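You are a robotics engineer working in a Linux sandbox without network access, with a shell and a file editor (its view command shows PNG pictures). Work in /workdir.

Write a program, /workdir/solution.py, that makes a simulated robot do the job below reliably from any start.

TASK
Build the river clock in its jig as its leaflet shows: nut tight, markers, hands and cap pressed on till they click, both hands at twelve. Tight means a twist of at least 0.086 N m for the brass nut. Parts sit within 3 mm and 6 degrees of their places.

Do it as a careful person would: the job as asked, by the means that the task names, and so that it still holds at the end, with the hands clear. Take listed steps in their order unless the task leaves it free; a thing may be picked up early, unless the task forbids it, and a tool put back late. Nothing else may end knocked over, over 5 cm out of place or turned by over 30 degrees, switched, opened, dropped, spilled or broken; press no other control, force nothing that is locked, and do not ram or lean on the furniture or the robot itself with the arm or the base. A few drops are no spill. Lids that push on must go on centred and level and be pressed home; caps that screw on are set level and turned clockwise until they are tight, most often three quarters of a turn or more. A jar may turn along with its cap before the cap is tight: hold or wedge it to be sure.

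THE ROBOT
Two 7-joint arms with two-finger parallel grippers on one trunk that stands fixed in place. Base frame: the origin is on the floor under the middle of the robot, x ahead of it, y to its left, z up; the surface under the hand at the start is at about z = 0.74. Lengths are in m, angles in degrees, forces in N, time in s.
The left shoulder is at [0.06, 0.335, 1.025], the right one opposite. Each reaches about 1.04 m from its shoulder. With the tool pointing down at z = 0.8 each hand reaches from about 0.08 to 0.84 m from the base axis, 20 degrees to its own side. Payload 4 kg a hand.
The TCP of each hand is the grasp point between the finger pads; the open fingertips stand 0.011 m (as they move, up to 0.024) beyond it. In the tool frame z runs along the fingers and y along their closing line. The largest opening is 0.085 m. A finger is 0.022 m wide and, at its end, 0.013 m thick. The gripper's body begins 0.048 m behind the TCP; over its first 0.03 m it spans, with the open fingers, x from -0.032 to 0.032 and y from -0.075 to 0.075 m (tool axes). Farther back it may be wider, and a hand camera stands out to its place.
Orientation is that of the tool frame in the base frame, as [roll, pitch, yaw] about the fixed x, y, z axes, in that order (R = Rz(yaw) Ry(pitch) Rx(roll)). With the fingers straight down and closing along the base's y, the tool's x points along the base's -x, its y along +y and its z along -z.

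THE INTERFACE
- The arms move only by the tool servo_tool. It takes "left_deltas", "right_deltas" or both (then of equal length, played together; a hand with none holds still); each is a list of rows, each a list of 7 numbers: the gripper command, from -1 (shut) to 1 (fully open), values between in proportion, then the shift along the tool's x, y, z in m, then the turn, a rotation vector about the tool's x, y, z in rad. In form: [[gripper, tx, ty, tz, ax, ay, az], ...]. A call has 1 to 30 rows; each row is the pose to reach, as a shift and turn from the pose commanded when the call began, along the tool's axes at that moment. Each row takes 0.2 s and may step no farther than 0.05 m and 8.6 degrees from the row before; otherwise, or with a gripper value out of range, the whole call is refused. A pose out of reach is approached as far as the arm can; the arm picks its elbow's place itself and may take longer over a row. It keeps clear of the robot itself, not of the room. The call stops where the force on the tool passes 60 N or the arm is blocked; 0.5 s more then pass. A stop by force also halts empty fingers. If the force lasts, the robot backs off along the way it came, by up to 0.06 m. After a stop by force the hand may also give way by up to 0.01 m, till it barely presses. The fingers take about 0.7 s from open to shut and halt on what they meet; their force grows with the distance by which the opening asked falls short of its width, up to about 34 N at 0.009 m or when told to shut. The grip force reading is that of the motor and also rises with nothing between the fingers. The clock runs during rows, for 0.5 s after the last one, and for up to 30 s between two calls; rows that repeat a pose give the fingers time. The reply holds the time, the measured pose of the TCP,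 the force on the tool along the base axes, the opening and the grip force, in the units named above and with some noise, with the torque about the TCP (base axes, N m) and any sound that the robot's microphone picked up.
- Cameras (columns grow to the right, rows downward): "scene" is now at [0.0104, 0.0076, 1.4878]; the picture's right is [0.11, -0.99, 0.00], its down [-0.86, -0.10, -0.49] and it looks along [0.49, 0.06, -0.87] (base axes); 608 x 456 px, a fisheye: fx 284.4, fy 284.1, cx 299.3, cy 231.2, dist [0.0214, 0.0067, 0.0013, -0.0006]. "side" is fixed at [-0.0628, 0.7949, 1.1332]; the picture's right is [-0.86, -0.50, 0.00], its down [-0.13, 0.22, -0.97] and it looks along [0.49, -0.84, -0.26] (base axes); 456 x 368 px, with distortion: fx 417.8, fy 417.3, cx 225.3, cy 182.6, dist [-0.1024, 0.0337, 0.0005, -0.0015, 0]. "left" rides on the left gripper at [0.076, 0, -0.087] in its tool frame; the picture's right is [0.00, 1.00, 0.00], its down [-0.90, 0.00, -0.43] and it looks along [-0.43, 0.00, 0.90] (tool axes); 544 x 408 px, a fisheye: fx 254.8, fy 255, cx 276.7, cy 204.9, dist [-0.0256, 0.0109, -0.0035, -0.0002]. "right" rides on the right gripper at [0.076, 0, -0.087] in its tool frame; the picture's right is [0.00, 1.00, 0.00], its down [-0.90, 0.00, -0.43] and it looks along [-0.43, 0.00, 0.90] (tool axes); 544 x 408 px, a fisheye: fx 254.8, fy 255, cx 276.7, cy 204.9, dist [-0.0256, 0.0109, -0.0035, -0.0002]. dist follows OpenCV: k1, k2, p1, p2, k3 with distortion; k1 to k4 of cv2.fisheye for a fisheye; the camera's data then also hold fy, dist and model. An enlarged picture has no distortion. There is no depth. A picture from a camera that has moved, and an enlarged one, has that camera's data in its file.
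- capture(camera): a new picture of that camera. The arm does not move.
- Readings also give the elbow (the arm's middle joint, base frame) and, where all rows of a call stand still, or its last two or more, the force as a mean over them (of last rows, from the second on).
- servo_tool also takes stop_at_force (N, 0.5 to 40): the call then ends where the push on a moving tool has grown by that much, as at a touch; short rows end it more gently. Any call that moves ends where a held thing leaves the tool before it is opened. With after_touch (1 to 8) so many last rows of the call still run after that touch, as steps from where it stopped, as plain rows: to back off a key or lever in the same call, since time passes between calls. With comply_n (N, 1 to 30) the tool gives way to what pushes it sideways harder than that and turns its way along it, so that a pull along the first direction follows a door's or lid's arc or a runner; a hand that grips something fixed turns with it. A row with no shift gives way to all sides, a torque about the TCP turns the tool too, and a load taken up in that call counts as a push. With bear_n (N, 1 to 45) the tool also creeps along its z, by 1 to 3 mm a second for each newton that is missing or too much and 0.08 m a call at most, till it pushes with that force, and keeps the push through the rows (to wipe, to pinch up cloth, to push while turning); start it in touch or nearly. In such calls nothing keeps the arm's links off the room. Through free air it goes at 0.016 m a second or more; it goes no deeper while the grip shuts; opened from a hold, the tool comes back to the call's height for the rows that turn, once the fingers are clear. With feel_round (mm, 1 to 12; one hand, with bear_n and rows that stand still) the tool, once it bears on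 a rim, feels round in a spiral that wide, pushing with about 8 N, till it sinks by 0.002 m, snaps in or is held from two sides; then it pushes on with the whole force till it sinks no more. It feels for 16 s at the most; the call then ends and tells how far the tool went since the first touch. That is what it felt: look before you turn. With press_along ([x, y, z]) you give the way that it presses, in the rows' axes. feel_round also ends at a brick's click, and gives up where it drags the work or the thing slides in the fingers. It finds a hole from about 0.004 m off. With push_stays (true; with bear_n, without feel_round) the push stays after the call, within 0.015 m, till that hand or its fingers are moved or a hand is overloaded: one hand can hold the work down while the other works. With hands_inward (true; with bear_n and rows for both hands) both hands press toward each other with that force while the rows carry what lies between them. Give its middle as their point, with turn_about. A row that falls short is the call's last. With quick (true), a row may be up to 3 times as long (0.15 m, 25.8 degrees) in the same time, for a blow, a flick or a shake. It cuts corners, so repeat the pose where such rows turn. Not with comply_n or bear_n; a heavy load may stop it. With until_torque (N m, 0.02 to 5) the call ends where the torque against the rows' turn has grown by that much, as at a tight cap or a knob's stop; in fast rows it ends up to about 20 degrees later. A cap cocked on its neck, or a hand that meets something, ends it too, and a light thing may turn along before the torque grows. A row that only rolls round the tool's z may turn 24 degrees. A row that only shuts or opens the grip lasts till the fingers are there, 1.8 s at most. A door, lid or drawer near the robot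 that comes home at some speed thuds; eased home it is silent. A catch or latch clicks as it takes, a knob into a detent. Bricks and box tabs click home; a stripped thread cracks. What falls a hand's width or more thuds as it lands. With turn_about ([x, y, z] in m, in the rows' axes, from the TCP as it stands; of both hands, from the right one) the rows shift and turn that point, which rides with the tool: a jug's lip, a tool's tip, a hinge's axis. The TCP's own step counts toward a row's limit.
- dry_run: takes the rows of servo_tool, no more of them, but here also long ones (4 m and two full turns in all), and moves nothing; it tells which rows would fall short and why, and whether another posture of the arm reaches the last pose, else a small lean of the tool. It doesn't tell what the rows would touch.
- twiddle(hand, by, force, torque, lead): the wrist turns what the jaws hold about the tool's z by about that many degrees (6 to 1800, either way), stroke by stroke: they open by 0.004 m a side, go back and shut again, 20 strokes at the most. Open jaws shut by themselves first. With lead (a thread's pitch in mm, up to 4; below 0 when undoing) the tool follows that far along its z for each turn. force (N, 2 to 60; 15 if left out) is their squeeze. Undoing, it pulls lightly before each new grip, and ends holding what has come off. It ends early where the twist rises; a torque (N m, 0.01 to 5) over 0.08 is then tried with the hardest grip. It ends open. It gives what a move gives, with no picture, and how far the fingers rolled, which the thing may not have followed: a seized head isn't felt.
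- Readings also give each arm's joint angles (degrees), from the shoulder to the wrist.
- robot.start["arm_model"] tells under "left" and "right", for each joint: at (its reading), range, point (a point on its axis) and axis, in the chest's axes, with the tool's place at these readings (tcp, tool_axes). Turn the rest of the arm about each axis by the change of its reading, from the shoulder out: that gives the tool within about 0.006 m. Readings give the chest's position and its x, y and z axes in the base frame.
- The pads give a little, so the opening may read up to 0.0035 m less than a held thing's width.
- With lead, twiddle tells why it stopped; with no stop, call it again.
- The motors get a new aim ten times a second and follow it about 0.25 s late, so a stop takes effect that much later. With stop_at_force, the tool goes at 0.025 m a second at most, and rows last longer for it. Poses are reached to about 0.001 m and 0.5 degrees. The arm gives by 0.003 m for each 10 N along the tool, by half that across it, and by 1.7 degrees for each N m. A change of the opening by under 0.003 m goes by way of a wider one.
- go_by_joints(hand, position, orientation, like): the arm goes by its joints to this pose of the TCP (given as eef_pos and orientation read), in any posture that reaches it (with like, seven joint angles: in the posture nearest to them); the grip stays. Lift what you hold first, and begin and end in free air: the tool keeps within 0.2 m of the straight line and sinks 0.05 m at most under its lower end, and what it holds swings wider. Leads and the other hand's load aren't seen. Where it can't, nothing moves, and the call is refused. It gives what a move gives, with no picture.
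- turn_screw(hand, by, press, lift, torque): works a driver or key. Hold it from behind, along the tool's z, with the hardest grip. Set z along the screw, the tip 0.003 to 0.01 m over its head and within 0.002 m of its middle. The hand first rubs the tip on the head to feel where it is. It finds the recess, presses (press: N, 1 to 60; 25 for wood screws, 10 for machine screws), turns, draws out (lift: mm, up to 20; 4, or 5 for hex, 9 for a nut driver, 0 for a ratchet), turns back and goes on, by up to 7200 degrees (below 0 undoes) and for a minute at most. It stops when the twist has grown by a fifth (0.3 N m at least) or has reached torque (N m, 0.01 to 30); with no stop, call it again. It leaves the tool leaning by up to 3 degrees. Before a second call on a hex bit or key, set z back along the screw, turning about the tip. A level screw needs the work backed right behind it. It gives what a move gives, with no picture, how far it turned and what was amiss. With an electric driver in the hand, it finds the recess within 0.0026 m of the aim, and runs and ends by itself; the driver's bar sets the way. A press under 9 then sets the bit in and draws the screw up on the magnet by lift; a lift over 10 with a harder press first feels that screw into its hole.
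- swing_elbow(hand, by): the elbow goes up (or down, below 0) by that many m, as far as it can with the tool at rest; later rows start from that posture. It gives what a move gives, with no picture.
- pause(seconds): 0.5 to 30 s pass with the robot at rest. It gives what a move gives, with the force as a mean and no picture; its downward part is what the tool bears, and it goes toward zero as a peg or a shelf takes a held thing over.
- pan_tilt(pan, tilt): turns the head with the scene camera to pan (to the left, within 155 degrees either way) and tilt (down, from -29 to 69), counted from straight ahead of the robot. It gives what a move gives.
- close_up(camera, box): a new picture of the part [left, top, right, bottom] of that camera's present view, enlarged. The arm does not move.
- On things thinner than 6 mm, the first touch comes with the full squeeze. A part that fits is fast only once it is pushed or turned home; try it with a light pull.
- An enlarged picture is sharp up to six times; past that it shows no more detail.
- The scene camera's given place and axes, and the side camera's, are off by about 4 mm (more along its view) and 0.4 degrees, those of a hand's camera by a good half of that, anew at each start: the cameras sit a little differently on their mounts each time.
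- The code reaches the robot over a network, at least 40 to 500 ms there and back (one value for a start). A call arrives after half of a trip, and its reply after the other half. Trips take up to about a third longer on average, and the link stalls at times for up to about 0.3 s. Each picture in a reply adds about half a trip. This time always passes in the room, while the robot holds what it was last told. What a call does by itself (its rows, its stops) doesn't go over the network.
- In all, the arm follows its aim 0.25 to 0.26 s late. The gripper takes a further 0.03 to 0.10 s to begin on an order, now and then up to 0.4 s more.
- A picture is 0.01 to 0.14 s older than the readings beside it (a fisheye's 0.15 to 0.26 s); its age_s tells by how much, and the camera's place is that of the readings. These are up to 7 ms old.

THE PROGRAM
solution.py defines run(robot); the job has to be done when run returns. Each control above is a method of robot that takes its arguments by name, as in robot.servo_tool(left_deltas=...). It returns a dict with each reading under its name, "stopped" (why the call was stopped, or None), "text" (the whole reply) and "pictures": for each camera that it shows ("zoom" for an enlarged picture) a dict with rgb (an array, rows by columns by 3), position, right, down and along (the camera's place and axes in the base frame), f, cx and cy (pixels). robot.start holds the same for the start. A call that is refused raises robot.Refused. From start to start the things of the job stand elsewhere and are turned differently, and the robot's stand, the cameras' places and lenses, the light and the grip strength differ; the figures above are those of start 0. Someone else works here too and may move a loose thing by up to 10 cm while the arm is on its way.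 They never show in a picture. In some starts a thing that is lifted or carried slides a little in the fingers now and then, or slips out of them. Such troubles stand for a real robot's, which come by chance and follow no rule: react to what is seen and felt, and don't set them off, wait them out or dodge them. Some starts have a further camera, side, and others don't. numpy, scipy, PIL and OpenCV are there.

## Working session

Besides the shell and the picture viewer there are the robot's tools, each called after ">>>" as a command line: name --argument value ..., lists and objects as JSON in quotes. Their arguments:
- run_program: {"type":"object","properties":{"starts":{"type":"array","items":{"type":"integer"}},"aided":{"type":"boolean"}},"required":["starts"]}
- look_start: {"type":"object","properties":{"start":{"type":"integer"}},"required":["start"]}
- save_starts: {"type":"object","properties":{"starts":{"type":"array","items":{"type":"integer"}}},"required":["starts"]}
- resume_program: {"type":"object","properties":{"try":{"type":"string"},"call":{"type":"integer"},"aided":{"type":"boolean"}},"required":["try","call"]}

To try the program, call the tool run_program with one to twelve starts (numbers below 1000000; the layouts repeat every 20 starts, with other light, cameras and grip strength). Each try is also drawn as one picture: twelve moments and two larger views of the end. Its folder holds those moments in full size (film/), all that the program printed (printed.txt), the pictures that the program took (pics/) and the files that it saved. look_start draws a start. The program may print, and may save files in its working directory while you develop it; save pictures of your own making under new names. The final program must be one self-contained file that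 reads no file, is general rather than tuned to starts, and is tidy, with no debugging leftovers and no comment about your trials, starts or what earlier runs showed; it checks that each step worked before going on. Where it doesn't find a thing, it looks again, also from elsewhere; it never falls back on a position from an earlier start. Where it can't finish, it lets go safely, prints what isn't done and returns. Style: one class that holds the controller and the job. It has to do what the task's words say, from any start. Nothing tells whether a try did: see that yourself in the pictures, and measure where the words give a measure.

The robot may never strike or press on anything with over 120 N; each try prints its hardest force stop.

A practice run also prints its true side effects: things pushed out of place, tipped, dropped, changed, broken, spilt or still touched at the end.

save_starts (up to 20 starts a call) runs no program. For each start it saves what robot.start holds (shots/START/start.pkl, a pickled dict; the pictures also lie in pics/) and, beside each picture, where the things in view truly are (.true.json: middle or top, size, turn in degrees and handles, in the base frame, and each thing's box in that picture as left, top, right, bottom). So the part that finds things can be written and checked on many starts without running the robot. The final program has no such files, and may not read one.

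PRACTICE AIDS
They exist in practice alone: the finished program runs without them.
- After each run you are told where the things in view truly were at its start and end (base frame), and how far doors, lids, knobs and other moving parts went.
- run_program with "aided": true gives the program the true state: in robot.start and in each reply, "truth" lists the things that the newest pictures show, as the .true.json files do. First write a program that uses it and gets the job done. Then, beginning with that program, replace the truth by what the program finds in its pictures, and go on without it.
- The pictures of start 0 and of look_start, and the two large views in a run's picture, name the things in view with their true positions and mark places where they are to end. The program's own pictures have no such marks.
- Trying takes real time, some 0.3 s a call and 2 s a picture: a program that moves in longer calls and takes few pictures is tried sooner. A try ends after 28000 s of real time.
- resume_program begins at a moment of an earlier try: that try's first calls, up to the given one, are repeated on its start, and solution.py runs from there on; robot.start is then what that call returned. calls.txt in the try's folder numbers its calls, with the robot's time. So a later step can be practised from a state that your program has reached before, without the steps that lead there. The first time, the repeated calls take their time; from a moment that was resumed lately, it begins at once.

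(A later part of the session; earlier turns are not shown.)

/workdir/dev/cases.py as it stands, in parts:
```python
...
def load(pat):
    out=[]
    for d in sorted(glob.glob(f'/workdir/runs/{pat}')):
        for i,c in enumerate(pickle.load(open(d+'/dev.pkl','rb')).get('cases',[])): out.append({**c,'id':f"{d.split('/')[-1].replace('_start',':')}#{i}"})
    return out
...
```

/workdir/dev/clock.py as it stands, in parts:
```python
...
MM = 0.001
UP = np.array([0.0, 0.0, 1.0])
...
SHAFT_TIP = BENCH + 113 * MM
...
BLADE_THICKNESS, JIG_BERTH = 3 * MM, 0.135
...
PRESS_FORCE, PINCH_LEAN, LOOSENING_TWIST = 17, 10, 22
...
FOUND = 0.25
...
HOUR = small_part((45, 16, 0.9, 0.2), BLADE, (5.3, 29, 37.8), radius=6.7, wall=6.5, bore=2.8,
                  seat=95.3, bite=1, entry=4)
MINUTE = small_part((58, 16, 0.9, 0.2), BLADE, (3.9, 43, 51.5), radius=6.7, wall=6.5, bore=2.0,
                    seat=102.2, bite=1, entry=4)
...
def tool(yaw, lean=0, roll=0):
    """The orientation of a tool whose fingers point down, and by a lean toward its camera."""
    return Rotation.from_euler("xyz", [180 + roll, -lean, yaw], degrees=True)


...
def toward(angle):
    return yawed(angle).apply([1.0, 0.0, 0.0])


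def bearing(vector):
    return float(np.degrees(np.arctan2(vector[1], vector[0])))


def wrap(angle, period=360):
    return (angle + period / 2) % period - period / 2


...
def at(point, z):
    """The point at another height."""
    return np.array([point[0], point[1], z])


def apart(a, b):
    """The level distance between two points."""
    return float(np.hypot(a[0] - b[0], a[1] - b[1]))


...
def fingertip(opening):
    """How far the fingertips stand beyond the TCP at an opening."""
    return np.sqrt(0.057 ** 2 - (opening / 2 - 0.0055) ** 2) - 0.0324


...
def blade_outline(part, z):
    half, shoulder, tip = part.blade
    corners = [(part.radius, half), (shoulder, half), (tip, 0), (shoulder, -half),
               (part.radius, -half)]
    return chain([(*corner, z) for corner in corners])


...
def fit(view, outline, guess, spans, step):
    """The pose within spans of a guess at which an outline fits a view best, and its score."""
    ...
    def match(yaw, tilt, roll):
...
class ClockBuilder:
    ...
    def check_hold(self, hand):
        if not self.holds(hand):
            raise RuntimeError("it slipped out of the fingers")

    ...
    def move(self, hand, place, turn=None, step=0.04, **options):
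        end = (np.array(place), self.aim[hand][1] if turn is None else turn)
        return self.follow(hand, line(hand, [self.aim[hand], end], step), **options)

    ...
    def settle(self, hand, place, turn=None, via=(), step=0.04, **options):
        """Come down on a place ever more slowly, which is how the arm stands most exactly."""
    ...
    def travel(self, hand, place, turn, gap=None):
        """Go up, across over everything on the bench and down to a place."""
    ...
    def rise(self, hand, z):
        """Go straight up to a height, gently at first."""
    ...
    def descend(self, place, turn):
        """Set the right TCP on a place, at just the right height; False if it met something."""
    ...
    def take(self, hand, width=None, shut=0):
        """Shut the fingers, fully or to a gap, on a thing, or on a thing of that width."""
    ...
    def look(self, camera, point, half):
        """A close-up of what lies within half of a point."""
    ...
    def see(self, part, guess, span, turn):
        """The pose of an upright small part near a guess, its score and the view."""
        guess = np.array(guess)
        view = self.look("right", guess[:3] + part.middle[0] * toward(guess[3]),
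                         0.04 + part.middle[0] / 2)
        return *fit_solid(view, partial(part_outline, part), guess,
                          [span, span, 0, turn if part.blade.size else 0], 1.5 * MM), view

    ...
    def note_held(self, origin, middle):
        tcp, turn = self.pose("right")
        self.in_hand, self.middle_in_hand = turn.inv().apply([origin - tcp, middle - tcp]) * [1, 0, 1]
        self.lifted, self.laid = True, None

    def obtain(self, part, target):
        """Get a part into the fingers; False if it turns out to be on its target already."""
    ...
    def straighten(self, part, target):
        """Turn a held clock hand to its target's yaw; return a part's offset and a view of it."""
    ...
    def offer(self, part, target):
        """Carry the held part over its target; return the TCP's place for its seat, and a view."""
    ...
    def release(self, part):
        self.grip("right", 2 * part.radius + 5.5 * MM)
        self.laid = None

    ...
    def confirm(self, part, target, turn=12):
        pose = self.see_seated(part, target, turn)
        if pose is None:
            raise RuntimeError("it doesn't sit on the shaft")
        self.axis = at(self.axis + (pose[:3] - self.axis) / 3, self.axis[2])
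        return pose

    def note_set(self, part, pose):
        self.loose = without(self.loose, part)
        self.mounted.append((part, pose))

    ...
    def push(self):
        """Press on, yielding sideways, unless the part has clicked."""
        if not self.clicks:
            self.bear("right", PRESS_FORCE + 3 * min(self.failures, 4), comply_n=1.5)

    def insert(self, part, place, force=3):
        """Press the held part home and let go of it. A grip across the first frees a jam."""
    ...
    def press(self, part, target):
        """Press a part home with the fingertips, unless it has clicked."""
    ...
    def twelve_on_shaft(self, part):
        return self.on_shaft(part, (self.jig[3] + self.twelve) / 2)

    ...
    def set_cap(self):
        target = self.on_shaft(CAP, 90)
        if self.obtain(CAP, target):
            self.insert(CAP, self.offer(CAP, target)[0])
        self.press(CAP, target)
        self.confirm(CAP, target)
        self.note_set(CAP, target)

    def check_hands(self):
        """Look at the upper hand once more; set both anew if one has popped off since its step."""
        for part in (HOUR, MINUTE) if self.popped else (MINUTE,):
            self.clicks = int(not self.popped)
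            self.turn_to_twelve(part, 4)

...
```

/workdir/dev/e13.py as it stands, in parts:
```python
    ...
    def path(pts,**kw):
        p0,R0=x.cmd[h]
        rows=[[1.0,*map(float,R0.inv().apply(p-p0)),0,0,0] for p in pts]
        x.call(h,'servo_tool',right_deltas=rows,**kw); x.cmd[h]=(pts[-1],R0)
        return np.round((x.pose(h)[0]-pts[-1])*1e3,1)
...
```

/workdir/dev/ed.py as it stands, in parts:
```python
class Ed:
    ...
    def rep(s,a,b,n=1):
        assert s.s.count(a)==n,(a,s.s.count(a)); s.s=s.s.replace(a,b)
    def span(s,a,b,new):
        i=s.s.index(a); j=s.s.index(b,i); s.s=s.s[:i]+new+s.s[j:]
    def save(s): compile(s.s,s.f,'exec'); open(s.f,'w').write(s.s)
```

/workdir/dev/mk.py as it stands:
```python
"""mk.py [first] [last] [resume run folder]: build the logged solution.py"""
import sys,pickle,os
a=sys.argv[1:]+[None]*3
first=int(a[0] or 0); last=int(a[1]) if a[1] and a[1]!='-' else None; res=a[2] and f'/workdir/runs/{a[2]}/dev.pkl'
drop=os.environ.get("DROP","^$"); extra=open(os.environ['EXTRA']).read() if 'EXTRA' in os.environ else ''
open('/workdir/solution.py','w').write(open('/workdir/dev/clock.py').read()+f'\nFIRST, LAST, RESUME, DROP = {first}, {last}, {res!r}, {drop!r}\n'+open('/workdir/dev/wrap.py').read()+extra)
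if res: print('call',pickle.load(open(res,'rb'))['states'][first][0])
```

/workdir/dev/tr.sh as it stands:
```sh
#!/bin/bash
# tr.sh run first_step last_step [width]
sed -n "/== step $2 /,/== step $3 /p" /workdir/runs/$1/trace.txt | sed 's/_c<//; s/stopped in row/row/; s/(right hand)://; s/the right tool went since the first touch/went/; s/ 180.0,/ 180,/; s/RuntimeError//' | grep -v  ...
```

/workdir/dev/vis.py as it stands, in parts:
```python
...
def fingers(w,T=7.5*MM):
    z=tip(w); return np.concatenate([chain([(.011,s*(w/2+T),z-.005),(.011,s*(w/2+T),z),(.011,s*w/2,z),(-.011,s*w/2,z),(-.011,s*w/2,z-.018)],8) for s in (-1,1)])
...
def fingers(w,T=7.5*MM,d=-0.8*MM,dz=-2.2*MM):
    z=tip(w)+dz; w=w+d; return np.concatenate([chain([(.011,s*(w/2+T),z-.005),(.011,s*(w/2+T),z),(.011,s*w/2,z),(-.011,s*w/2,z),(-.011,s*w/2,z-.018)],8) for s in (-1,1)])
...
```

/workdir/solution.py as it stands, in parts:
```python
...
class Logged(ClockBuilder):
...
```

```bash
cd /workdir; python3 - <<'E'
import glob,re,numpy as np
errs={'hour hand':[],'minute hand':[]}
for d in sorted(glob.glob('runs/0[3-5]*')):
    try: T=open(d+'/trace.txt').read()
    except: continue
    if d[5:8] in('057','058'): continue
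    step=None;first=True
    for l in T.split('\n'):
        m=re.match(r'== step \d+ (.*) after',l)
        if m: step=m.group(1);first=True
        if 'heard' in l and ('pop' in l or 'snap, snap' in l): print(d,step,l[:150])
        if step in errs and 'see<see_seated' in l and first:
            first=False; errs[step].append((float(l.split()[-1]),d[5:]))
for k,v in errs.items():
    a=np.array([x for x,_ in v]); print(k,len(a),np.percentile(abs(a),[50,80,90,95]),[x for x in v if abs(x[0])>2.4])
E
grep -h -o "heard: .*" runs/05[1-5]*/trace.txt | cut -c1-30| sed 's/ stopped.*//; s/ the .*//' | sort | uniq -c
```

```text
runs/045_start3 None 94 t135.8 run<<module> r [465.7 70.1 860.5] 180.0,0.1,-11.7 F[0.2 -0.7 0.2] op13.7 heard: pop
runs/045_start3 None 113 t166.7 bear<lower r [465.4 70.6 868.3] 180.0,0.2,-1.7 F[-0.5 -0.7 5.2] op13.5 heard: snap, snap
runs/045_start7 None 88 t147.3 run<<module> r [463.4 70.2 861.4] 179.8,-0.1,3.3 F[-1.2 0.2 -1.1] op13.6 heard: pop stopped in row 3 (right hand): the torque grew by the am
runs/045_start7 None 119 t199.0 bear<lower r [465.1 70.4 869.2] 180.1,-0.2,1.1 F[0.3 -1.0 5.7] op13.4 heard: snap, snap
runs/045_start7 None 134 t220.7 run<<module> r [465.8 71.0 867.5] 179.9,-0.1,11.7 F[-0.1 1.3 0.4] op13.4 heard: pop
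runs/047_start1006 minute hand 461 t1259.1 grip<release r [465.3 71.0 869.1] 180.1,0.1,-11.3 F[-0.2 0.1 0.8] op19.2 heard: pop
runs/047_start1006 cap 549 t1468.4 bear<push r [465.1 70.9 873.0] 179.5,-0.6,90.1 F[-0.3 0.6 20.3] op12.5 heard: snap, snap
runs/049_start34 cap 663 t1459.9 grip<lay_down r [491.2 50.0 854.0] 179.9,20.0,124.1 F[0.7 0.0 0.0] op22.5 heard: pop
runs/054_start206 minute hand 470 t1166.1 grip<release r [468.5 70.9 870.4] 180.0,0.0,-1.2 F[0.1 -0.1 -0.1] op19.2 heard: pop
runs/055_start53 hour hand 575 t1418.3 straighten<turn_to_twelve r [466.3 69.0 862.9] 180.5,-0.2,-0.4 F[0.8 3.3 0.2] op13.5 heard: pop
hour hand 35 [0.3 0.4 0.6 3.1] [(-9.5, '049_start36'), (-8.7, '055_start53')]
minute hand 32 [0.2   0.38  0.4   0.445] []
      2 heard: pop
    351 heard: snap
      8 heard: thud
      1 heard: thud, thud
```

```bash
cd /workdir; dev/tr.sh 058_start204 6 12 150 | head -60; for d in runs/058_*; do echo $d; grep calibrate $d/trace.txt | grep FIT | awk '{print $4, $6,$7,$8}' | tr '\n' ';'; echo; done
```

```text
== step 6 cap after call 122
125 t205.1 settle<travel r [549.7 -160.1 814.0] 180,-0.1,120.1 F[0.7 0.1 0.4] op23.7
126 t206.1 settle<travel r [549.5 -158.6 811.3] 180,-0.1,120.1 F[0.1 0.1 -0.5] op23.7
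    FIT#25 see<grasp score 0.55 at [550.2 -159.5 756.0] yaw 120.0 d [0.7 0.0 0.0] 0.0
128 t208.6 settle<descend r [550.9 -160.5 782.3] 180,-0.1,120.1 F[-0.5 1.0 -0.2] op23.7
130 t211.3 settle<descend r [550.9 -159.7 780.9] 180,-0.1,120.1 F[-0.1 0.7 0.2] op23.7
131 t212.4 grip<take r [550.9 -159.7 780.9] 180,-0.1,120.1 F[-0.2 0.6 0.4] op12.3
134 t219.9 settle<bring r [464.7 69.8 889.7] 180.2,-0.2,90.2 F[0.4 -0.6 0.2] op12.3
    FIT#26 see<straighten score 0.49 at [464.2 70.1 864.8] yaw 90.2 d [-0.4 -0.3 0.0] 0.0
136 t221.6 lower<insert r [463.5 68.5 880.7] 180.2,-0.2,90.2 F[-0.1 -0.1 0.7] op12.3
137 t225.1 bear<lower r [463.3 69.7 876.7] 180.1,-0.2,90.2 F[1.0 0.7 0.5] op12.3
139 t229.6 bear<lower r [463.8 70.0 876.4] 180.1,-0.2,90.2 F[0.2 -1.2 2.9] op12.3
141 t247.6 bear<lower r [465.3 68.0 876.9] 180.1,-0.1,90.4 F[1.1 1.5 3.5] op12.3 went: [0.0011, -0.0008, 0.0001]
144 t266.8 bear<lower r [462.7 70.5 876.6] 179.8,0.0,90.8 F[1.5 0.4 2.9] op12.3 went: [-0.0007, 0.0, 0.0002]
147 t286.4 bear<lower r [462.8 73.3 876.7] 179.6,0.2,89.8 F[1.0 -3.2 5.3] op12.3 went: [-0.0008, 0.0036, 0.0011]
149 t290.9 bear<lower r [463.6 72.0 877.4] 179.9,0.0,90.0 F[1.3 -2.5 2.5] op12.3
!!  cap ("it didn't go down to its seat")
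153 t296.7 settle<travel r [455.9 34.5 869.3] 180,-0.1,124.2 F[0.3 -0.6 0.3] op12.3
154 t302.1 shift<probe r [454.7 34.6 833.4] 180.1,-0.1,124.2 F[-0.1 0.3 0.6] op12.3
155 t303.0 grip<lay_down r [454.7 34.7 833.6] 180.1,-0.1,124.2 F[0.0 0.0 0.7] op22.4
156 t305.2 shift<lay_down r [454.4 34.6 878.2] 180,0.1,124.1 F[-0.1 -0.8 0.4] op22.4
    TUMBLED#0 CAP ev 50 score 0.53 guess [454.7 35.5 833.0] at [460.0 26.1 767.9] yaw -8 tilt 170 roll 0
    PLAN cost 343 yaw -83 lean -0 later 66 tips [460.7 19.1 763.5] plain False thin False ground 0.756
164 t350.5 settle<travel r [460.0 19.2 857.9] 180,0.2,-83.0 F[-0.9 1.3 -0.2] op23.3
165 t353.1 pick_up<retrieve r [460.4 19.6 820.1] 180.1,0.2,-83.0 F[-0.5 -0.1 1.0] op23.3 row 10  touch
166 t354.5 pick_up<retrieve r [460.6 19.5 858.6] 180.1,0.2,-83.0 F[-0.6 0.5 -1.3] op23.3
!!  cap ('the fingers met something on their way down')
== step 7 clearing the right hand after call 166
== step 8 clearing the left hand after call 170
runs/058_start201
0.41 [-0.7 0.4 -0.8];0.43 [-0.6 0.2 -1.0];0.39 [-0.5 0.2 -1.1];0.40 [-0.8 0.1 -0.8];0.34 [-1.1 -0.2 0.1];0.36 [-0.5 0.4 1.3];0.38 [-0.8 1.1 2.6];0.38 [-0.2 0.5 1.1];0.37 [-0.6 0.8 1.4];0.35 [-0.6 0.9 1.8];
runs/058_start203
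0.49 [1.9 0.1 0.2];0.40 [2.9 -0.4 -1.4];0.47 [1.8 -0.1 0.2];0.52 [2.1 -0.4 0.0];0.39 [1.7 0.2 -0.1];0.38 [0.2 -0.2 -1.8];0.37 [0.6 -0.2 -2.3];0.38 [0.2 -0.1 -1.6];0.36 [0.2 -0.1 -1.6];0.38 [-0.1 -0.2 -1.4];
runs/058_start204
0.43 [0.8 0.7 -2.6];0.29 [2.9 0.5 -5.8];0.43 [1.1 0.4 -2.6];0.44 [1.6 0.4 -3.4];0.43 [1.1 0.2 -3.2];0.36 [-1.2 -2.0 -2.4];0.32 [-1.6 -2.0 -1.7];0.33 [-0.9 -2.1 -3.1];0.41 [-1.6 -2.4 -2.4];0.38 [-1.3 -2.1 -2.3];
runs/058_start208
0.44 [2.0 0.1 -4.5];0.42 [1.9 -0.2 -4.4];0.45 [1.9 -0.4 -4.4];0.45 [2.0 0.0 -4.6];0.35 [2.8 -0.5 -6.1];0.42 [-0.4 -2.4 -3.6];0.36 [0.0 -1.9 -4.6];0.37 [-0.2 -2.1 -3.9];0.40 [-0.6 -2.5 -3.1];0.35 [0.2 -2.6 -5.4];
runs/058_start56
0.40 [3.1 -2.7 -4.5];0.45 [3.1 -2.8 -4.6];0.42 [2.5 -2.8 -4.4];0.45 [2.8 -2.8 -4.3];0.46 [2.5 -2.8 -3.9];
```

```bash
cd /workdir; grep -H "^!!" runs/04[6-9]*/trace.txt runs/05[0-5]*/trace.txt | grep -v "forced" | sed 's/RuntimeError//; s/.trace.txt//; s/runs.//' | awk -F'!!' '{print $2}' | sed 's/marker [0-9]*/marker/' | sort | uniq -c | sort -rn; ls -d runs/04[6-9]* runs/05[0-5]* | wc -l; grep -H -E "^!!  cap" runs/04[6-9]*/trace.txt runs/05[0-5]*/trace.txt | grep -v forced; cat dev/ed.py; grep -n "clicks\|popped" dev/clock.py /tmp/t.py
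```

```text
     34   marker ("it isn't to be seen")
     23   movement ("it isn't to be seen")
     20   hour hand ('the fingers met something on their way down')
     18   marker ("it won't stand up")
     18   dial check ("the dial doesn't sit right in the jig")
     15   movement ('the left arm: out of reach')
     14   movement ('it has to be gripped anew on the bench')
     14   minute hand ('test time is over')
     13   marker ('the fingers missed it')
     12   steel washer ('the fingers missed it')
     11   rubber washer ("it isn't to be seen")
     11   marker ('test time is over')
     10   minute hand ('the fingers met something on their way down')
     10   dial ("the dial doesn't sit right in the jig")
      9   hand check ('test time is over')
      6   steel washer ('the fingers met something on their way down')
      6   rubber washer ('the right arm: out of reach')
      6   hand check ("it doesn't sit on the shaft")
      6   cap ('the fingers missed it')
      6   cap ("it isn't to be seen")
      5   rubber washer ("it won't stand up")
      5   minute hand ("it isn't to be seen")
      5   marker ('it slipped out of the fingers')
      5   hour hand ('test time is over')
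      5   hour hand ("it won't stand up")
      5   dial ('it has been moved')
      4   nut KeyError('enough')
      4   nut ('the fingers met something on their way down')
      4   dial Refused('row 1 steps farther than a row can; nothing moved')
      4   cap ("it won't stand up")
      3   steel washer ('the right arm: stopped in row 3 (right hand): the held thing left the tool; the commanded pose is now the measured one')
      3   movement ('it slipped out of the fingers')
      3   minute hand ("it won't stand up")
      3   marker ('the right arm: stopped in row 9 (right hand): the held thing left the tool; the commanded pose is now the measured one')
      3   hour hand ('the fingers missed it')
      3   hour hand ("it isn't to be seen")
      3   cap ('test time is over')
      2   steel washer ('the right arm: stopped in row 4 (right hand): the held thing left the tool; the commanded pose is now the measured one')
      2   steel washer ('it slipped out of the fingers')
      2   rubber washer ('the fingers missed it')
      2   nut ('the fingers lost it')
      2   nut ('it slipped out of the fingers')
      2   minute hand ('the fingers missed it')
      2   marker ('the right arm: stopped in row 24 (right hand): the held thing left the tool; the commanded pose is now the measured one')
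      2   marker ('the right arm: stopped in row 12 (right hand): the held thing left the tool; the commanded pose is now the measured one')
      2   marker ('the fingers met something on their way down')
      2   marker ("it didn't click")
      2   cap ('the fingers met something on their way down')
      1   topple ('the left arm: out of reach')
      1   steel washer ('the right arm: stopped in row 2 (right hand): the arm was blocked (upper arm on something outside); the commanded pose is now the measured one')
      1   steel washer ('the right arm: stopped in row 1 (right hand): the held thing left the tool; the commanded pose is now the measured one')
      1   steel washer ("it isn't to be seen")
      1   steel washer ("it doesn't sit on the shaft")
      1   rubber washer ('it slipped out of the fingers')
      1   rubber washer ("it didn't go down to its seat")
      1   nut ("it doesn't sit on the shaft")
      1   movement ('the left arm: stopped in row 6 (left hand): the held thing left the tool; the commanded pose is now the measured one')
      1   movement ('the left arm: stopped in row 5 (left hand): the held thing left the tool; the commanded pose is now the measured one')
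      1   movement ('the left arm: stopped in row 10 (left hand): the held thing left the tool; the commanded pose is now the measured one')
      1   movement ("it didn't go down to its seat")
      1   marker ('the right arm: stopped in row 8 (right hand): the held thing left the tool; the commanded pose is now the measured one')
      1   marker ('the right arm: stopped in row 6 (right hand): the held thing left the tool; the commanded pose is now the measured one')
      1   marker ('the right arm: stopped in row 22 (right hand): the held thing left the tool; the commanded pose is now the measured one')
      1   marker ('the right arm: stopped in row 20 (right hand): the held thing left the tool; the commanded pose is now the measured one')
      1   marker ('the right arm: stopped in row 2 (right hand): the held thing left the tool; the commanded pose is now the measured one')
      1   marker ('the right arm: stopped in row 2 (right hand): the arm was blocked (upper arm on something outside); the commanded pose is now the measured one')
      1   marker ('the right arm: stopped in row 17 (right hand): the held thing left the tool; the commanded pose is now the measured one')
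      1   marker ('the right arm: stopped in row 16 (right hand): the held thing left the tool; the commanded pose is now the measured one')
      1   marker ('the right arm: stopped in row 15 (right hand): the held thing left the tool; the commanded pose is now the measured one')
      1   marker ('the right arm: stopped in row 11 (right hand): the held thing left the tool; the commanded pose is now the measured one')
      1   marker ('the right arm: stopped in row 10 (right hand): the held thing left the tool; the commanded pose is now the measured one')
      1   marker ('the right arm: stopped in row 1 (right hand): the held thing left the tool; the commanded pose is now the measured one')
      1   hour hand ('the right arm: stopped in row 5 (right hand): the arm was blocked; the commanded pose is now the measured one')
      1   hour hand ('the right arm: stopped in row 3 (right hand): the held thing left the tool; the commanded pose is now the measured one')
      1   hour hand ('it slipped out of the fingers')
      1   hour hand ("it doesn't point to twelve")
      1   cap ('the right arm: stopped in row 8 (right hand): the held thing left the tool; the commanded pose is now the measured one')
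      1   cap ('the right arm: stopped in row 11 (right hand): the held thing left the tool; the commanded pose is now the measured one')
      1   cap ("it isn't in its place")
95
runs/046_start16/trace.txt:!!  cap RuntimeError('the fingers missed it')
runs/046_start16/trace.txt:!!  cap RuntimeError('the fingers missed it')
runs/046_start16/trace.txt:!!  cap RuntimeError('the fingers missed it')
runs/046_start16/trace.txt:!!  cap RuntimeError('the fingers missed it')
runs/046_start16/trace.txt:!!  cap RuntimeError('the fingers met something on their way down')
runs/047_start1006/trace.txt:!!  cap RuntimeError('the right arm: stopped in row 8 (right hand): the held thing left the tool; the commanded pose is now the measured one')
runs/049_start34/trace.txt:!!  cap RuntimeError("it won't stand up")
runs/049_start34/trace.txt:!!  cap RuntimeError("it isn't to be seen")
runs/049_start34/trace.txt:!!  cap RuntimeError('the fingers missed it')
runs/049_start34/trace.txt:!!  cap RuntimeError("it won't stand up")
runs/049_start36/trace.txt:!!  cap RuntimeError('the fingers met something on their way down')
runs/049_start38/trace.txt:!!  cap RuntimeError("it won't stand up")
runs/049_start38/trace.txt:!!  cap RuntimeError("it won't stand up")
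runs/053_start102/trace.txt:!!  cap RuntimeError("it isn't in its place")
runs/053_start110/trace.txt:!!  cap RuntimeError("it isn't to be seen")
runs/053_start110/trace.txt:!!  cap RuntimeError("it isn't to be seen")
runs/053_start110/trace.txt:!!  cap RuntimeError("it isn't to be seen")
runs/053_start110/trace.txt:!!  cap RuntimeError("it isn't to be seen")
runs/053_start110/trace.txt:!!  cap RuntimeError("it isn't to be seen")
runs/053_start110/trace.txt:!!  cap RuntimeError('test time is over')
runs/053_start110/trace.txt:!!  cap RuntimeError('test time is over')
runs/053_start110/trace.txt:!!  cap RuntimeError('test time is over')
runs/055_start1005/trace.txt:!!  cap RuntimeError('the fingers missed it')
runs/055_start52/trace.txt:!!  cap RuntimeError('the right arm: stopped in row 11 (right hand): the held thing left the tool; the commanded pose is now the measured one')
class Ed:
    def __init__(s,f='/workdir/dev/clock.py'): s.f=f; s.s=open(f).read()
    def rep(s,a,b,n=1):
        assert s.s.count(a)==n,(a,s.s.count(a)); s.s=s.s.replace(a,b)
    def span(s,a,b,new):
        i=s.s.index(a); j=s.s.index(b,i); s.s=s.s[:i]+new+s.s[j:]
    def save(s): compile(s.s,s.f,'exec'); open(s.f,'w').write(s.s)
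dev/clock.py:777:        self.stock, self.mounted, self.popped = [], [], False
dev/clock.py:782:        self.clicks = self.failures = self.examined = self.in_vain = 0
dev/clock.py:794:                self.clicks += row.count("snap") + row.count("click") - row.count("pop")
dev/clock.py:795:        if self.clicks < 0:
dev/clock.py:796:            self.clicks, self.popped = 0, True
dev/clock.py:946:        clicks, start = self.clicks, self.aim[hand][0]
dev/clock.py:949:        while self.height(hand) > place[2] + entry and self.clicks == clicks:
dev/clock.py:1437:        if self.clicks:
dev/clock.py:1807:        if not self.clicks:
dev/clock.py:1815:            if self.clicks or part.blade.size or self.height("right") < place[2]:
dev/clock.py:1826:        if not self.clicks:
dev/clock.py:1833:            if not self.clicks and abs(self.height("right") - seated) > MM:
dev/clock.py:1835:            self.clicks += 1
dev/clock.py:1851:        """Press the markers again if one has popped out since its step, and look at the dial."""
dev/clock.py:1853:            if self.popped and part.stem:
dev/clock.py:1854:                self.clicks = 0
dev/clock.py:1857:        self.popped = False
dev/clock.py:1869:            if abs(pose[3] - target[3]) < slack and self.clicks:
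dev/clock.py:1896:        """Look at the upper hand once more; set both anew if one has popped off since its step."""
dev/clock.py:1897:        for part in (HOUR, MINUTE) if self.popped else (MINUTE,):
dev/clock.py:1898:            self.clicks = int(not self.popped)
```

```bash
cd /workdir; for d in runs/04[6-9]* runs/05[0-5]*; do [ -f $d/trace.txt ] && awk '/== step .* cap /{f=1} /== step .* (clearing|hand check)/{f=0} f&&/bear<lower/{n++; if(/went/)w++} END{if(n)printf "%d/%d ", n, w}' $d/trace.txt; done; echo; dev/tr.sh 058_start204 2 6 130 | grep -E "FIT|heard"; sed -n 358,404p dev/clock.py
```

```text
1/0 1/0 1/0 3/1 5/2 1/0 1/0 2/0 3/1 1/0 3/1 1/0 2/0 4/1 1/0 1/0 4/2 1/0 2/0 2/0 3/1 2/0 1/0 2/0 3/1 7/3 2/0 1/0 1/0 1/0 3/1 3/1 
    FIT#19 see<grasp score 0.64 at [552.5 -229.3 756.0] yaw 1.0 d [4.5 -0.3 0.0] 1.0
    FIT#20 see<straighten score 0.43 at [464.4 71.1 865.6] yaw 0.8 d [0.5 -0.2 0.0] 0.6
83 t136.3 bear<lower r [464.5 70.6 863.0] 180,0.2,-0.2 F[1.0 -0.7 0.2] op13.7 went: [0.0016, -0.0001, -0.006] heard: snap row 15  
    FIT#21 see<see_seated score 0.47 at [464.8 70.6 835.3] yaw 0.1 d [1.3 0.0 0.0] -0.1
    FIT#22 see<grasp score 0.63 at [553.6 -281.6 756.0] yaw 0.8 d [6.0 -1.1 0.0] 0.8
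    FIT#23 see<straighten score 0.46 at [464.9 71.5 864.0] yaw 0.3 d [0.4 0.4 0.0] 0.3
116 t190.3 bear<lower r [465.2 71.2 867.3] 179.9,-0.1,0.1 F[0.1 -1.3 5.1] op13.5 heard: snap
    FIT#24 see<see_seated score 0.51 at [463.8 69.6 842.2] yaw 0.4 d [-0.1 -1.0 0.0] 0.1

def project(view, points):
    """The pixels of points in a close-up."""
    ray = (points - view.origin) @ view.axes
    return (view.centre + view.f * ray[..., :2] / np.maximum(ray[..., 2:], MM)).astype("f4")


def placed(outline, poses):
    """Both ends of every small piece of an outline, for every pose."""
    x, y, z = np.moveaxis(np.stack([outline[:, 0], outline[:, 0] + outline[:, 1] * MM], 1), -1, 0)
    yaw = np.radians(poses[:, 3, None, None])
    cos, sin = np.cos(yaw), np.sin(yaw)
    turned = np.stack([cos * x - sin * y, sin * x + cos * y, z + 0 * yaw], -1)
    return turned + poses[:, None, None, :3]


def edge_tensor(view, blur):
    """The squares of a picture's gradients, at a blur in pixels."""
    blur = max(1.2, blur)
    soft = cv2.GaussianBlur(np.log(view.rgb.astype("f4") + 12), (0, 0), blur)
    du, dv = (cv2.Sobel(soft, -1, *order, scale=blur / 8) for order in ((1, 0), (0, 1)))
    return np.dstack([(du * du).mean(2), (du * dv).mean(2), (dv * dv).mean(2)])


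def edge_scores(view, tensor, outline, poses):
    """How well the picture's edges run along the outline, for every pose."""
    ends = project(view, placed(outline, poses))
    way = ends[:, :, 1] - ends[:, :, 0]
    u, v = np.moveaxis(way / (np.linalg.norm(way, axis=-1, keepdims=True) + 1e-9), -1, 0)
    sample = cv2.remap(tensor, np.ascontiguousarray(ends[:, :, 0]), None, cv2.INTER_LINEAR)
    uu, uv, vv = np.moveaxis(sample, -1, 0)
    along = uu * u * u + 2 * uv * u * v + vv * v * v
    across, along = np.sqrt(np.abs(uu + vv - along)), np.sqrt(np.abs(along))
    return (across / (across + 0.06) - along / (along + 0.06)).mean(1)


def fit(view, outline, guess, spans, step):
    """The pose within spans of a guess at which an outline fits a view best, and its score."""
    best, spans = np.array(guess, float), np.array(spans, float)
    pixels = view.f / ((best[:3] + outline[:, 0].mean(0) - view.origin) @ view.axes[:, 2])
    scale = np.array([1, 1, 1, np.degrees(1 / np.hypot(*outline[:, 0, :2].T).max())])
    while True:
        tensor = edge_tensor(view, 0.7 * step * pixels)
        counts = np.ceil(spans / (step * scale) - 1e-6).astype(int)
        grid = np.array(list(itertools.product(*(range(-n, n + 1) for n in counts))))
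        poses = best + grid * step * scale
        batches = np.array_split(poses, len(poses) * len(outline) // 100000 + 1)
```

```bash
cd /workdir; cp dev/clock.py dev/clock_v9pre.py; cat > /tmp/e.py <<'E'
import sys; sys.path.insert(0,'/workdir/dev')
from ed import Ed
e=Ed()
e.rep("self.stock, self.mounted, self.popped = [], [], False","self.stock, self.mounted, self.popped = [], [], 0")
e.rep("        self.clicks = self.failures = self.examined = self.in_vain = 0\n","        self.failures = self.examined = self.in_vain = 0\n")
e.rep("        self.lifted, self.misses = False, []\n","        self.clicked, self.lifted, self.misses = False, False, []\n")
e.span('        """Use a control, and listen.','        return reply\n','''        """Use a control, and listen. A pop undoes this step's click, or else an earlier one."""
        reply = getattr(self.robot, control)(**arguments)
        self.state.update(reply)
        heard = " ".join(row for row in reply["text"].splitlines() if row.startswith("heard"))
        clicks = self.clicked + heard.count("snap") + heard.count("click") - heard.count("pop")
        self.clicked = clicks > 0
        self.popped = max(0, self.popped + self.clicked - clicks)
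''')
e.rep("        clicks, start = self.clicks, self.aim[hand][0]\n","        clicked, start = self.clicked, self.aim[hand][0]\n")
e.rep("        tries, options = 3, {}\n","        tries, options = 5, {}\n")
e.rep("self.clicks == clicks:","self.clicked == clicked:")
e.rep("            self.clicks += 1\n","            self.clicked = True\n")
e.rep("                self.clicks = 0\n","                self.clicked = False\n")
e.rep("        self.popped = False\n","        self.popped = 0\n")
e.span("    def see_seated(","    def confirm(",'''    def hover(self, part, target):
        """Bring the open fingers over a part on the shaft."""
        gap, over = 2 * part.radius + 0.02, at(target, SHAFT_TIP + 0.035)
        if apart(self.aim["right"][0], target) > 0.01:
            self.travel("right", over, tool(target[3]), gap)
        else:
            self.rise("right", SHAFT_TIP + 0.03)
            self.gap["right"] = gap
            self.settle("right", over, tool(target[3]) if part.blade.size else None)

    def see_seated(self, part, target):
        """The pose of a part on the shaft as seen from above, or None if it isn't there."""
        self.hover(part, target)
        pose, score, view = self.see(part, target, 4 * MM, 180)
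        # A part that sits too high seems to lie farther from the camera.
        near = apart(pose, target[:3] + MM * toward(bearing(view.origin - target[:3]))) < 3.6 * MM
        return pose if score > 0.6 * FOUND and near else None

''')
e.rep('''    def confirm(self, part, target, turn=12):
        pose = self.see_seated(part, target, turn)
''','''    def confirm(self, part, target):
        pose = self.see_seated(part, target)
''')
e.rep('''        self.axis = at(self.axis + (pose[:3] - self.axis) / 3, self.axis[2])
        return pose
''','''        self.axis = at(self.axis + (pose[:3] - self.axis) / 3, self.axis[2])
''')
e.span("    def turn_to_twelve(","    def set_cap(",'''    def blade_yaw(self, part):
        """Where a clock hand on the shaft points, whatever sits on its hub."""
        target = self.twelve_on_shaft(part)
        self.hover(part, target)
        view = self.look("right", target[:3], part.blade[2] + 5 * MM)
        pose, score = fit(view, blade_outline(part, BLADE_THICKNESS), target,
                          [3 * MM, 3 * MM, 0, 180], 1.5 * MM)
        if score < 0.6 * FOUND:
            raise RuntimeError("its blade isn't to be seen")
        return wrap(pose[3])

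    def reset_hand(self, part, yaw):
        """Twist a clock hand loose, turn it to twelve and press it on again.

        The fingers turn it by its blade, which has some play between them.
        """
        target = self.twelve_on_shaft(part)
        self.travel("right", at(target, SHAFT_TIP + 0.035), tool(yaw), 2 * part.radius + 0.011)
        if not self.descend(target[:3] + (part.bite + fingertip(2 * part.radius)) * UP, tool(yaw)):
            raise RuntimeError("the fingers met something on their way down")
        self.take("right", 2 * part.radius)
        self.note_held(target[:3], target[:3])
        twist = np.copysign(LOOSENING_TWIST, target[3] - yaw)
        self.move("right", self.aim["right"][0], tool(yaw + twist))
        for _ in range(3):
            self.straighten(part, target)
        self.push()
        self.release(part)

    def turn_to_twelve(self, part):
        """See to it that a clock hand is fast, and points to twelve of both the dial and the jig."""
        for _ in range(4):
            yaw = self.blade_yaw(part)
            if self.clicked and max(abs(yaw - self.twelve), abs(yaw - self.jig[3])) < HAND_SLACK:
                return
            self.reset_hand(part, yaw)
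        raise RuntimeError("it isn't fast at twelve")

    def set_hand(self, part):
        target = self.twelve_on_shaft(part)
        if self.obtain(part, target):
            self.insert(part, self.offer(part, target)[0], 5)
        self.press(part, target)
        self.confirm(part, target)
        self.turn_to_twelve(part)
        self.note_set(part, target)

''')
e.span("    def check_hands(","    # --- The job",'''    def check_hands(self):
        """Look at both hands once more; set them anew if one has popped off since its step."""
        for part in (HOUR, MINUTE):
            self.clicked = not self.popped
            self.turn_to_twelve(part)

''')
e.rep("PRESS_FORCE, PINCH_LEAN, LOOSENING_TWIST = 17, 10, 22","PRESS_FORCE, PINCH_LEAN = 17, 10\nHAND_SLACK, LOOSENING_TWIST = 4.5, 22")
e.s=e.s.replace("self.clicks","self.clicked")
e.save()
E
python3 /tmp/e.py; grep -n "clicked\|popped" dev/clock.py; cat /tmp/t.py; ls runs/051_start2010/pics | tail -8; python3 - <<'E'
import pickle
d=pickle.load(open('/workdir/runs/055_start52/dev.pkl','rb'))
print([ (s[0],s[1]) for s in d['seen'][-8:]]); print(d['seen'][-1][2].keys())
E
ls runs/055_start52/pics | tail -8
```

```text
778:        self.stock, self.mounted, self.popped = [], [], 0
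785:        self.clicked, self.lifted, self.misses = False, False, []
794:        clicks = self.clicked + heard.count("snap") + heard.count("click") - heard.count("pop")
795:        self.clicked = clicks > 0
796:        self.popped = max(0, self.popped + self.clicked - clicks)
946:        clicked, start = self.clicked, self.aim[hand][0]
949:        while self.height(hand) > place[2] + entry and self.clicked == clicked:
1437:        if self.clicked:
1809:        """Press on, yielding sideways, unless the part has clicked."""
1810:        if not self.clicked:
1818:            if self.clicked or part.blade.size or self.height("right") < place[2]:
1828:        """Press a part home with the fingertips, unless it has clicked."""
1829:        if not self.clicked:
1836:            if not self.clicked and abs(self.height("right") - seated) > MM:
1838:            self.clicked = True
1854:        """Press the markers again if one has popped out since its step, and look at the dial."""
1856:            if self.popped and part.stem:
1857:                self.clicked = False
1860:        self.popped = 0
1899:            if self.clicked and max(abs(yaw - self.twelve), abs(yaw - self.jig[3])) < HAND_SLACK:
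1922:        """Look at both hands once more; set them anew if one has popped off since its step."""
1924:            self.clicked = not self.popped
import os
_n = int(os.getcwd().split('start')[-1]) if 'start' in os.getcwd() else 0
_steps = Logged.steps
def _topple_test(self):
    for k in range(3):
        taken = self.fetch_movement(); self.vacated = taken[:3] if self.vacated is None else self.vacated
        if taken is None: return
        yaw = [-90, -82, -95][(k + _n) % 3]
        self.travel('left', self.vacated + (0.06 + 0.01 * k) * UP, tool(yaw, 60))
        self.move('left', self.aim['left'][0], tool(yaw, 84)); self.grip('left', 0.08); self.move('left', self.aim['left'][0] + 0.05 * UP, tool(yaw, 60))
        _log('TOPPLED'); self.views = []
        for _ in range(4):
            taken = self.fetch_movement()
            if taken is not None: _log('UPRIGHT'); self.put_back('left'); break
            _log('TILT BACK', self.tilt_movement_back()); self.views = []
def _sel(self):
    s = _steps(self)
    if 80 <= _n < 100: return s[:1] + [('topple', partial(_topple_test, self))] + s[1:2]
    if 60 <= _n < 80: return s[:5]
    return s
Logged.steps = _sel
if 60 <= _n < 80:
    _once = set()
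    def _cm(self):
        ClockBuilder.check_movement(self)
        if 'm' not in _once: _once.add('m'); raise RuntimeError('forced check failure')
    def _fd(self):
        dial = ClockBuilder.fetch_dial(self)
        if 'd' not in _once: _once.add('d'); dial[3] += [30, -30, 12][_n % 3]
        return dial
    def _sd(self, guess, span):
        if 'c' in _once: return ClockBuilder.see_dial(self, guess, span)
        off = np.array([0, 0, 0, [30, -30, 12][_n % 3]]) * ('d' in _once)
        return ClockBuilder.see_dial(self, guess - off, span) + off
    def _cd(self, marked=False):
        _once.add('c'); return ClockBuilder.check_dial(self, marked)
    Logged.check_movement, Logged.fetch_dial, Logged.see_dial, Logged.check_dial = _cm, _fd, _sd, _cd
if 120 <= _n < 200:
    TRIES = 9; DROP = '^(marker 12|marker 9|marker 5|marker 1|hour hand|minute hand|cap)$'
elif 60 <= _n < 100: TRIES = 4
_attempt = Logged.attempt
def _att(self, name, step):
    def timed():
        if self.state['t'] > 2700 and not name.startswith('clear'): raise RuntimeError('test time is over')
        step()
    return _attempt(self, name, timed)
Logged.attempt = _att
514_zoom.json
514_zoom.png
522_zoom.json
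522_zoom.png
534_zoom.json
534_zoom.png
536_zoom.json
536_zoom.png
[(536, 'cap'), (538, 'cap'), (570, 'cap'), (572, 'cap'), (574, 'cap'), (588, 'cap'), (598, 'cap'), (600, 'hand check')]
dict_keys(['f', 'centre', 'axes', 'origin', 'tcp', 'in_tool'])
626_zoom.json
626_zoom.png
640_zoom.json
640_zoom.png
650_zoom.json
650_zoom.png
652_zoom.json
652_zoom.png
```

```bash
cd /workdir; cat > /tmp/b.py <<'E'
import sys,glob,pickle,re; sys.path.insert(0,'/workdir/dev')
from clock import *
for d in sorted(glob.glob('/workdir/runs/05[458]_*')):
    try: D=pickle.load(open(d+'/dev.pkl','rb'))
    except Exception: continue
    fs=sorted(glob.glob(d+'/pics/*_zoom.png'),key=lambda s:int(s.split('/')[-1].split('_')[0]))
    if len(fs)!=len(D['seen']): print(d,len(fs),len(D['seen'])); continue
    out=[]
    for step in ('hour hand','minute hand','hand check'):
        idx=[i for i,s in enumerate(D['seen']) if s[1]==step]
        if not idx: continue
        i=idx[-1]; v=SimpleNamespace(**D['seen'][i][2],rgb=cv2.imread(fs[i])[...,::-1].copy())
        st=[k for k in D['states'] if 1]; b=pickle.loads(D['states'][max(st)][1])
        for part in {'hour hand':[HOUR],'minute hand':[MINUTE],'hand check':[HOUR,MINUTE]}[step]:
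            t=np.r_[at(b['axis'],part.seat),0]
            pose,score=fit(v,blade_outline(part,BLADE_THICKNESS),t,[3*MM,3*MM,0,180],1.5*MM)
            out.append(f"{step[:4]}/{'H' if part is HOUR else 'M'} {score:.2f} {pose[3]:5.1f} d{(pose[0]-t[0])/MM:4.1f},{(pose[1]-t[1])/MM:4.1f}")
    if out: print(d[-12:],' | '.join(out))
E
time python3 /tmp/b.py
```

```text
054_start107 hour/H 0.61   0.6 d 0.6, 0.0 | minu/M 0.63   1.3 d 0.1,-0.5 | hand/H 0.28  -3.7 d 1.2, 2.7 | hand/M 0.64   1.5 d 0.4, 0.4
054_start201 hour/H 0.62   0.3 d 1.0,-0.6 | minu/M 0.63   0.0 d 0.4,-0.3 | hand/H 0.32  -0.9 d 0.3, 1.3 | hand/M 0.61  -0.4 d 1.0, 0.3
054_start203 hour/H 0.64   0.0 d 1.6,-0.1 | minu/M 0.64   0.4 d 0.2, 0.9 | hand/H 0.26  -6.1 d-0.1, 2.2 | hand/M 0.62   0.4 d 0.5, 0.0
054_start204 hour/H 0.62   0.7 d 0.6, 0.7 | minu/M 0.64   0.3 d 0.5,-0.1 | hand/H 0.29  -1.6 d 0.6, 1.6 | hand/M 0.62   0.2 d 0.5, 0.4
054_start206 hour/H 0.61  -0.6 d-0.7,-0.8 | minu/M 0.61   0.4 d-0.2,-0.1 | hand/H 0.31  -2.6 d-0.8, 0.5 | hand/M 0.60  -0.3 d-0.2, 0.3
054_start208 hour/H 0.62  -0.1 d 1.3,-0.3 | minu/M 0.66   0.2 d 0.6, 0.8 | hand/H 0.23  -8.5 d-0.2, 3.1 | hand/M 0.64   0.4 d-0.2,-0.2
55_start1000 hour/H 0.63  -0.1 d 1.4, 0.5 | minu/M 0.63  -0.2 d 0.3, 0.6 | hand/H 0.32  -1.9 d 1.1, 0.5 | hand/M 0.62   0.2 d 0.5,-0.3
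55_start1001 hour/H 0.63  -0.3 d-0.8, 0.5 | minu/M 0.64   0.4 d-0.9,-0.5 | hand/H 0.28  -2.6 d 1.9, 1.0 | hand/M 0.63   0.5 d 0.9,-0.3
55_start1004 hour/H 0.64   0.4 d 0.8, 0.0 | minu/M 0.66   0.3 d 0.0, 0.7 | hand/H 0.31   1.0 d 0.0,-1.0 | hand/M 0.64   0.3 d 0.7,-0.8
55_start1005 hour/H 0.64   0.4 d-0.4, 0.4 | minu/M 0.65   0.3 d 0.2, 0.7 | hand/H 0.30  -2.9 d 0.9, 1.7 | hand/M 0.64   0.6 d 0.0, 0.3
55_start1006 hour/H 0.63   0.0 d 1.2,-0.7 | minu/M 0.63   0.4 d 0.6,-0.2 | hand/H 0.25  -7.4 d-1.2, 2.3 | hand/M 0.62   0.5 d 0.3,-0.5
55_start1007 hour/H 0.63   1.3 d-0.8,-0.7 | minu/M 0.64   1.6 d-0.7,-0.2 | hand/H 0.28  -4.2 d-0.3, 1.5 | hand/M 0.63   1.9 d 0.1,-0.3
/055_start52 hour/H 0.64   0.0 d-0.1, 1.2 | minu/M 0.65  -0.2 d-1.0,-0.1 | hand/H 0.31   0.4 d-0.9, 0.8 | hand/M 0.63   0.1 d 0.1, 0.3
/055_start53 hour/H 0.67  -0.4 d 1.1, 0.3 | minu/M 0.67  -0.1 d 0.7, 0.0 | hand/H 0.27  -3.2 d-0.8, 0.7 | hand/M 0.67  -0.3 d 1.8,-0.2
s/055_start7 hour/H 0.64  -0.6 d-0.9, 0.7 | minu/M 0.65   0.3 d-1.3, 0.6 | hand/H 0.31  -1.7 d 1.7, 0.1 | hand/M 0.63   0.1 d 1.7,-0.4
s/055_start9 hour/H 0.63   0.0 d 0.7,-0.7 | minu/M 0.64   0.7 d-0.4,-1.2 | hand/H 0.26  -4.6 d 0.8, 2.2 | hand/M 0.63   0.3 d 0.7, 0.6
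058_start201 hour/H 0.65  -1.2 d 0.2, 1.0 | minu/M 0.64   0.0 d 0.6,-0.8 | hand/H 0.31  -1.9 d 1.5, 1.4 | hand/M 0.58  -0.3 d 1.1, 1.1
058_start204 hour/H 0.64  -0.4 d 1.6, 0.5 | minu/M 0.59   0.3 d 0.2,-0.7
058_start208 hour/H 0.62  -1.0 d 0.7, 0.2 | minu/M 0.64  -0.3 d 0.9,-0.1 | hand/H 0.28   1.4 d-0.2,-0.9 | hand/M 0.60  -0.5 d 0.6,-0.8
real	0m32.795s
user	0m30.012s
sys	0m1.225s
```

```bash
cd /workdir; cat > /tmp/e.py <<'E'
import sys; sys.path.insert(0,'/workdir/dev')
from ed import Ed
e=Ed()
e.span("    def blade_yaw(","    def turn_to_twelve(",'''    def blade_yaw(self, part):
        """Where the upper clock hand on the shaft points, whatever sits on its hub."""
        target = self.twelve_on_shaft(part)
        self.hover(part, target)
        view = self.look("right", target[:3], part.blade[2] + 5 * MM)
        pose, score = fit(view, blade_outline(part, BLADE_THICKNESS), target,
                          [3 * MM, 3 * MM, 0, 180], 1.5 * MM)
        if score < FOUND:
            raise RuntimeError("its blade isn't to be seen")
        return wrap(pose[3])

    def take_hub(self, part, yaw):
        """Grip a clock hand on the shaft, with the fingertips beside its blade."""
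        seat, width = at(self.axis, part.seat), 2 * part.radius
        self.travel("right", at(seat, SHAFT_TIP + 0.035), tool(yaw), width + 0.011)
        if not self.descend(seat + (part.bite + fingertip(width)) * UP, tool(yaw)):
            raise RuntimeError("the fingers met something on their way down")
        self.take("right", width)
        self.note_held(seat, seat)

    def reset_hand(self, part, yaw):
        """Twist a clock hand loose, turn it to twelve and press it on again."""
        target = self.twelve_on_shaft(part)
        twist = np.copysign(LOOSENING_TWIST, target[3] - yaw)
        self.take_hub(part, yaw)
        self.move("right", self.aim["right"][0], tool(yaw + twist))
        for _ in range(3):  # The blade has some play between the fingers.
            self.straighten(part, target)
        self.push()
        self.release(part)

''')
e.span("    def check_hands(","    # --- The job",'''    def check_hands(self):
        """Press both hands on again if one has popped off since its step, and look once more."""
        self.clicked = not self.popped
        if self.popped:
            self.take_hub(HOUR, self.blade_yaw(MINUTE))
            self.push()
            self.release(HOUR)
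        self.turn_to_twelve(MINUTE)

''')
e.save()
E
python3 /tmp/e.py; cat > /tmp/x.py <<'E'
import os
_n = int(os.getcwd().split('start')[-1]) if 'start' in os.getcwd() else 0
_call = Logged.call
def _c(self, control, **kw):
    r = _call(self, control, **kw)
    for l in r['text'].split('\n'):
        if l.startswith('heard'): print(f'{_N[0]}:{l[7:]}', end=' ')
    return r
Logged.call = _c
_OFF = []
_offer = Logged.offer
def _offer2(self, part, target):
    if part.blade.size and _OFF: target = target + [0, 0, 0, _OFF.pop()]
    return _offer(self, part, target)
Logged.offer = _offer2
def _off(self, part, by):
    if not self.failures: _OFF.append(by)
    self.set_hand(part)
def _pop(self, part):
    print('| pop test', end=' ')
    self.take_hub(part, 0); self.move('right', self.aim['right'][0], tool(14)); self.move('right', self.aim['right'][0], tool(-4)); self.release(part)
    print('popped', self.popped, '|', end=' ')
_steps = Logged.steps
def _sel(self):
    s = _steps(self); d = dict(s); H = lambda k: (k, d[k]); O = lambda *a: ('off', partial(_off, self, *a)); P = lambda p: ('pop', partial(_pop, self, p))
    mid = [[O(HOUR, 8), H('minute hand'), H('cap'), P(MINUTE)], [O(HOUR, -6), O(MINUTE, 9), H('cap'), P(HOUR)],
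           [O(HOUR, 25), P(HOUR), O(MINUTE, -7), H('cap')]][_n % 3]
    return s[:7] + mid + s[-1:]
Logged.steps = _sel
TRIES = 4
E
EXTRA=/tmp/x.py python3 dev/mk.py 0 - ; python3 -c "import ast;ast.parse(open('solution.py').read())"
```

```text
(no output)
```

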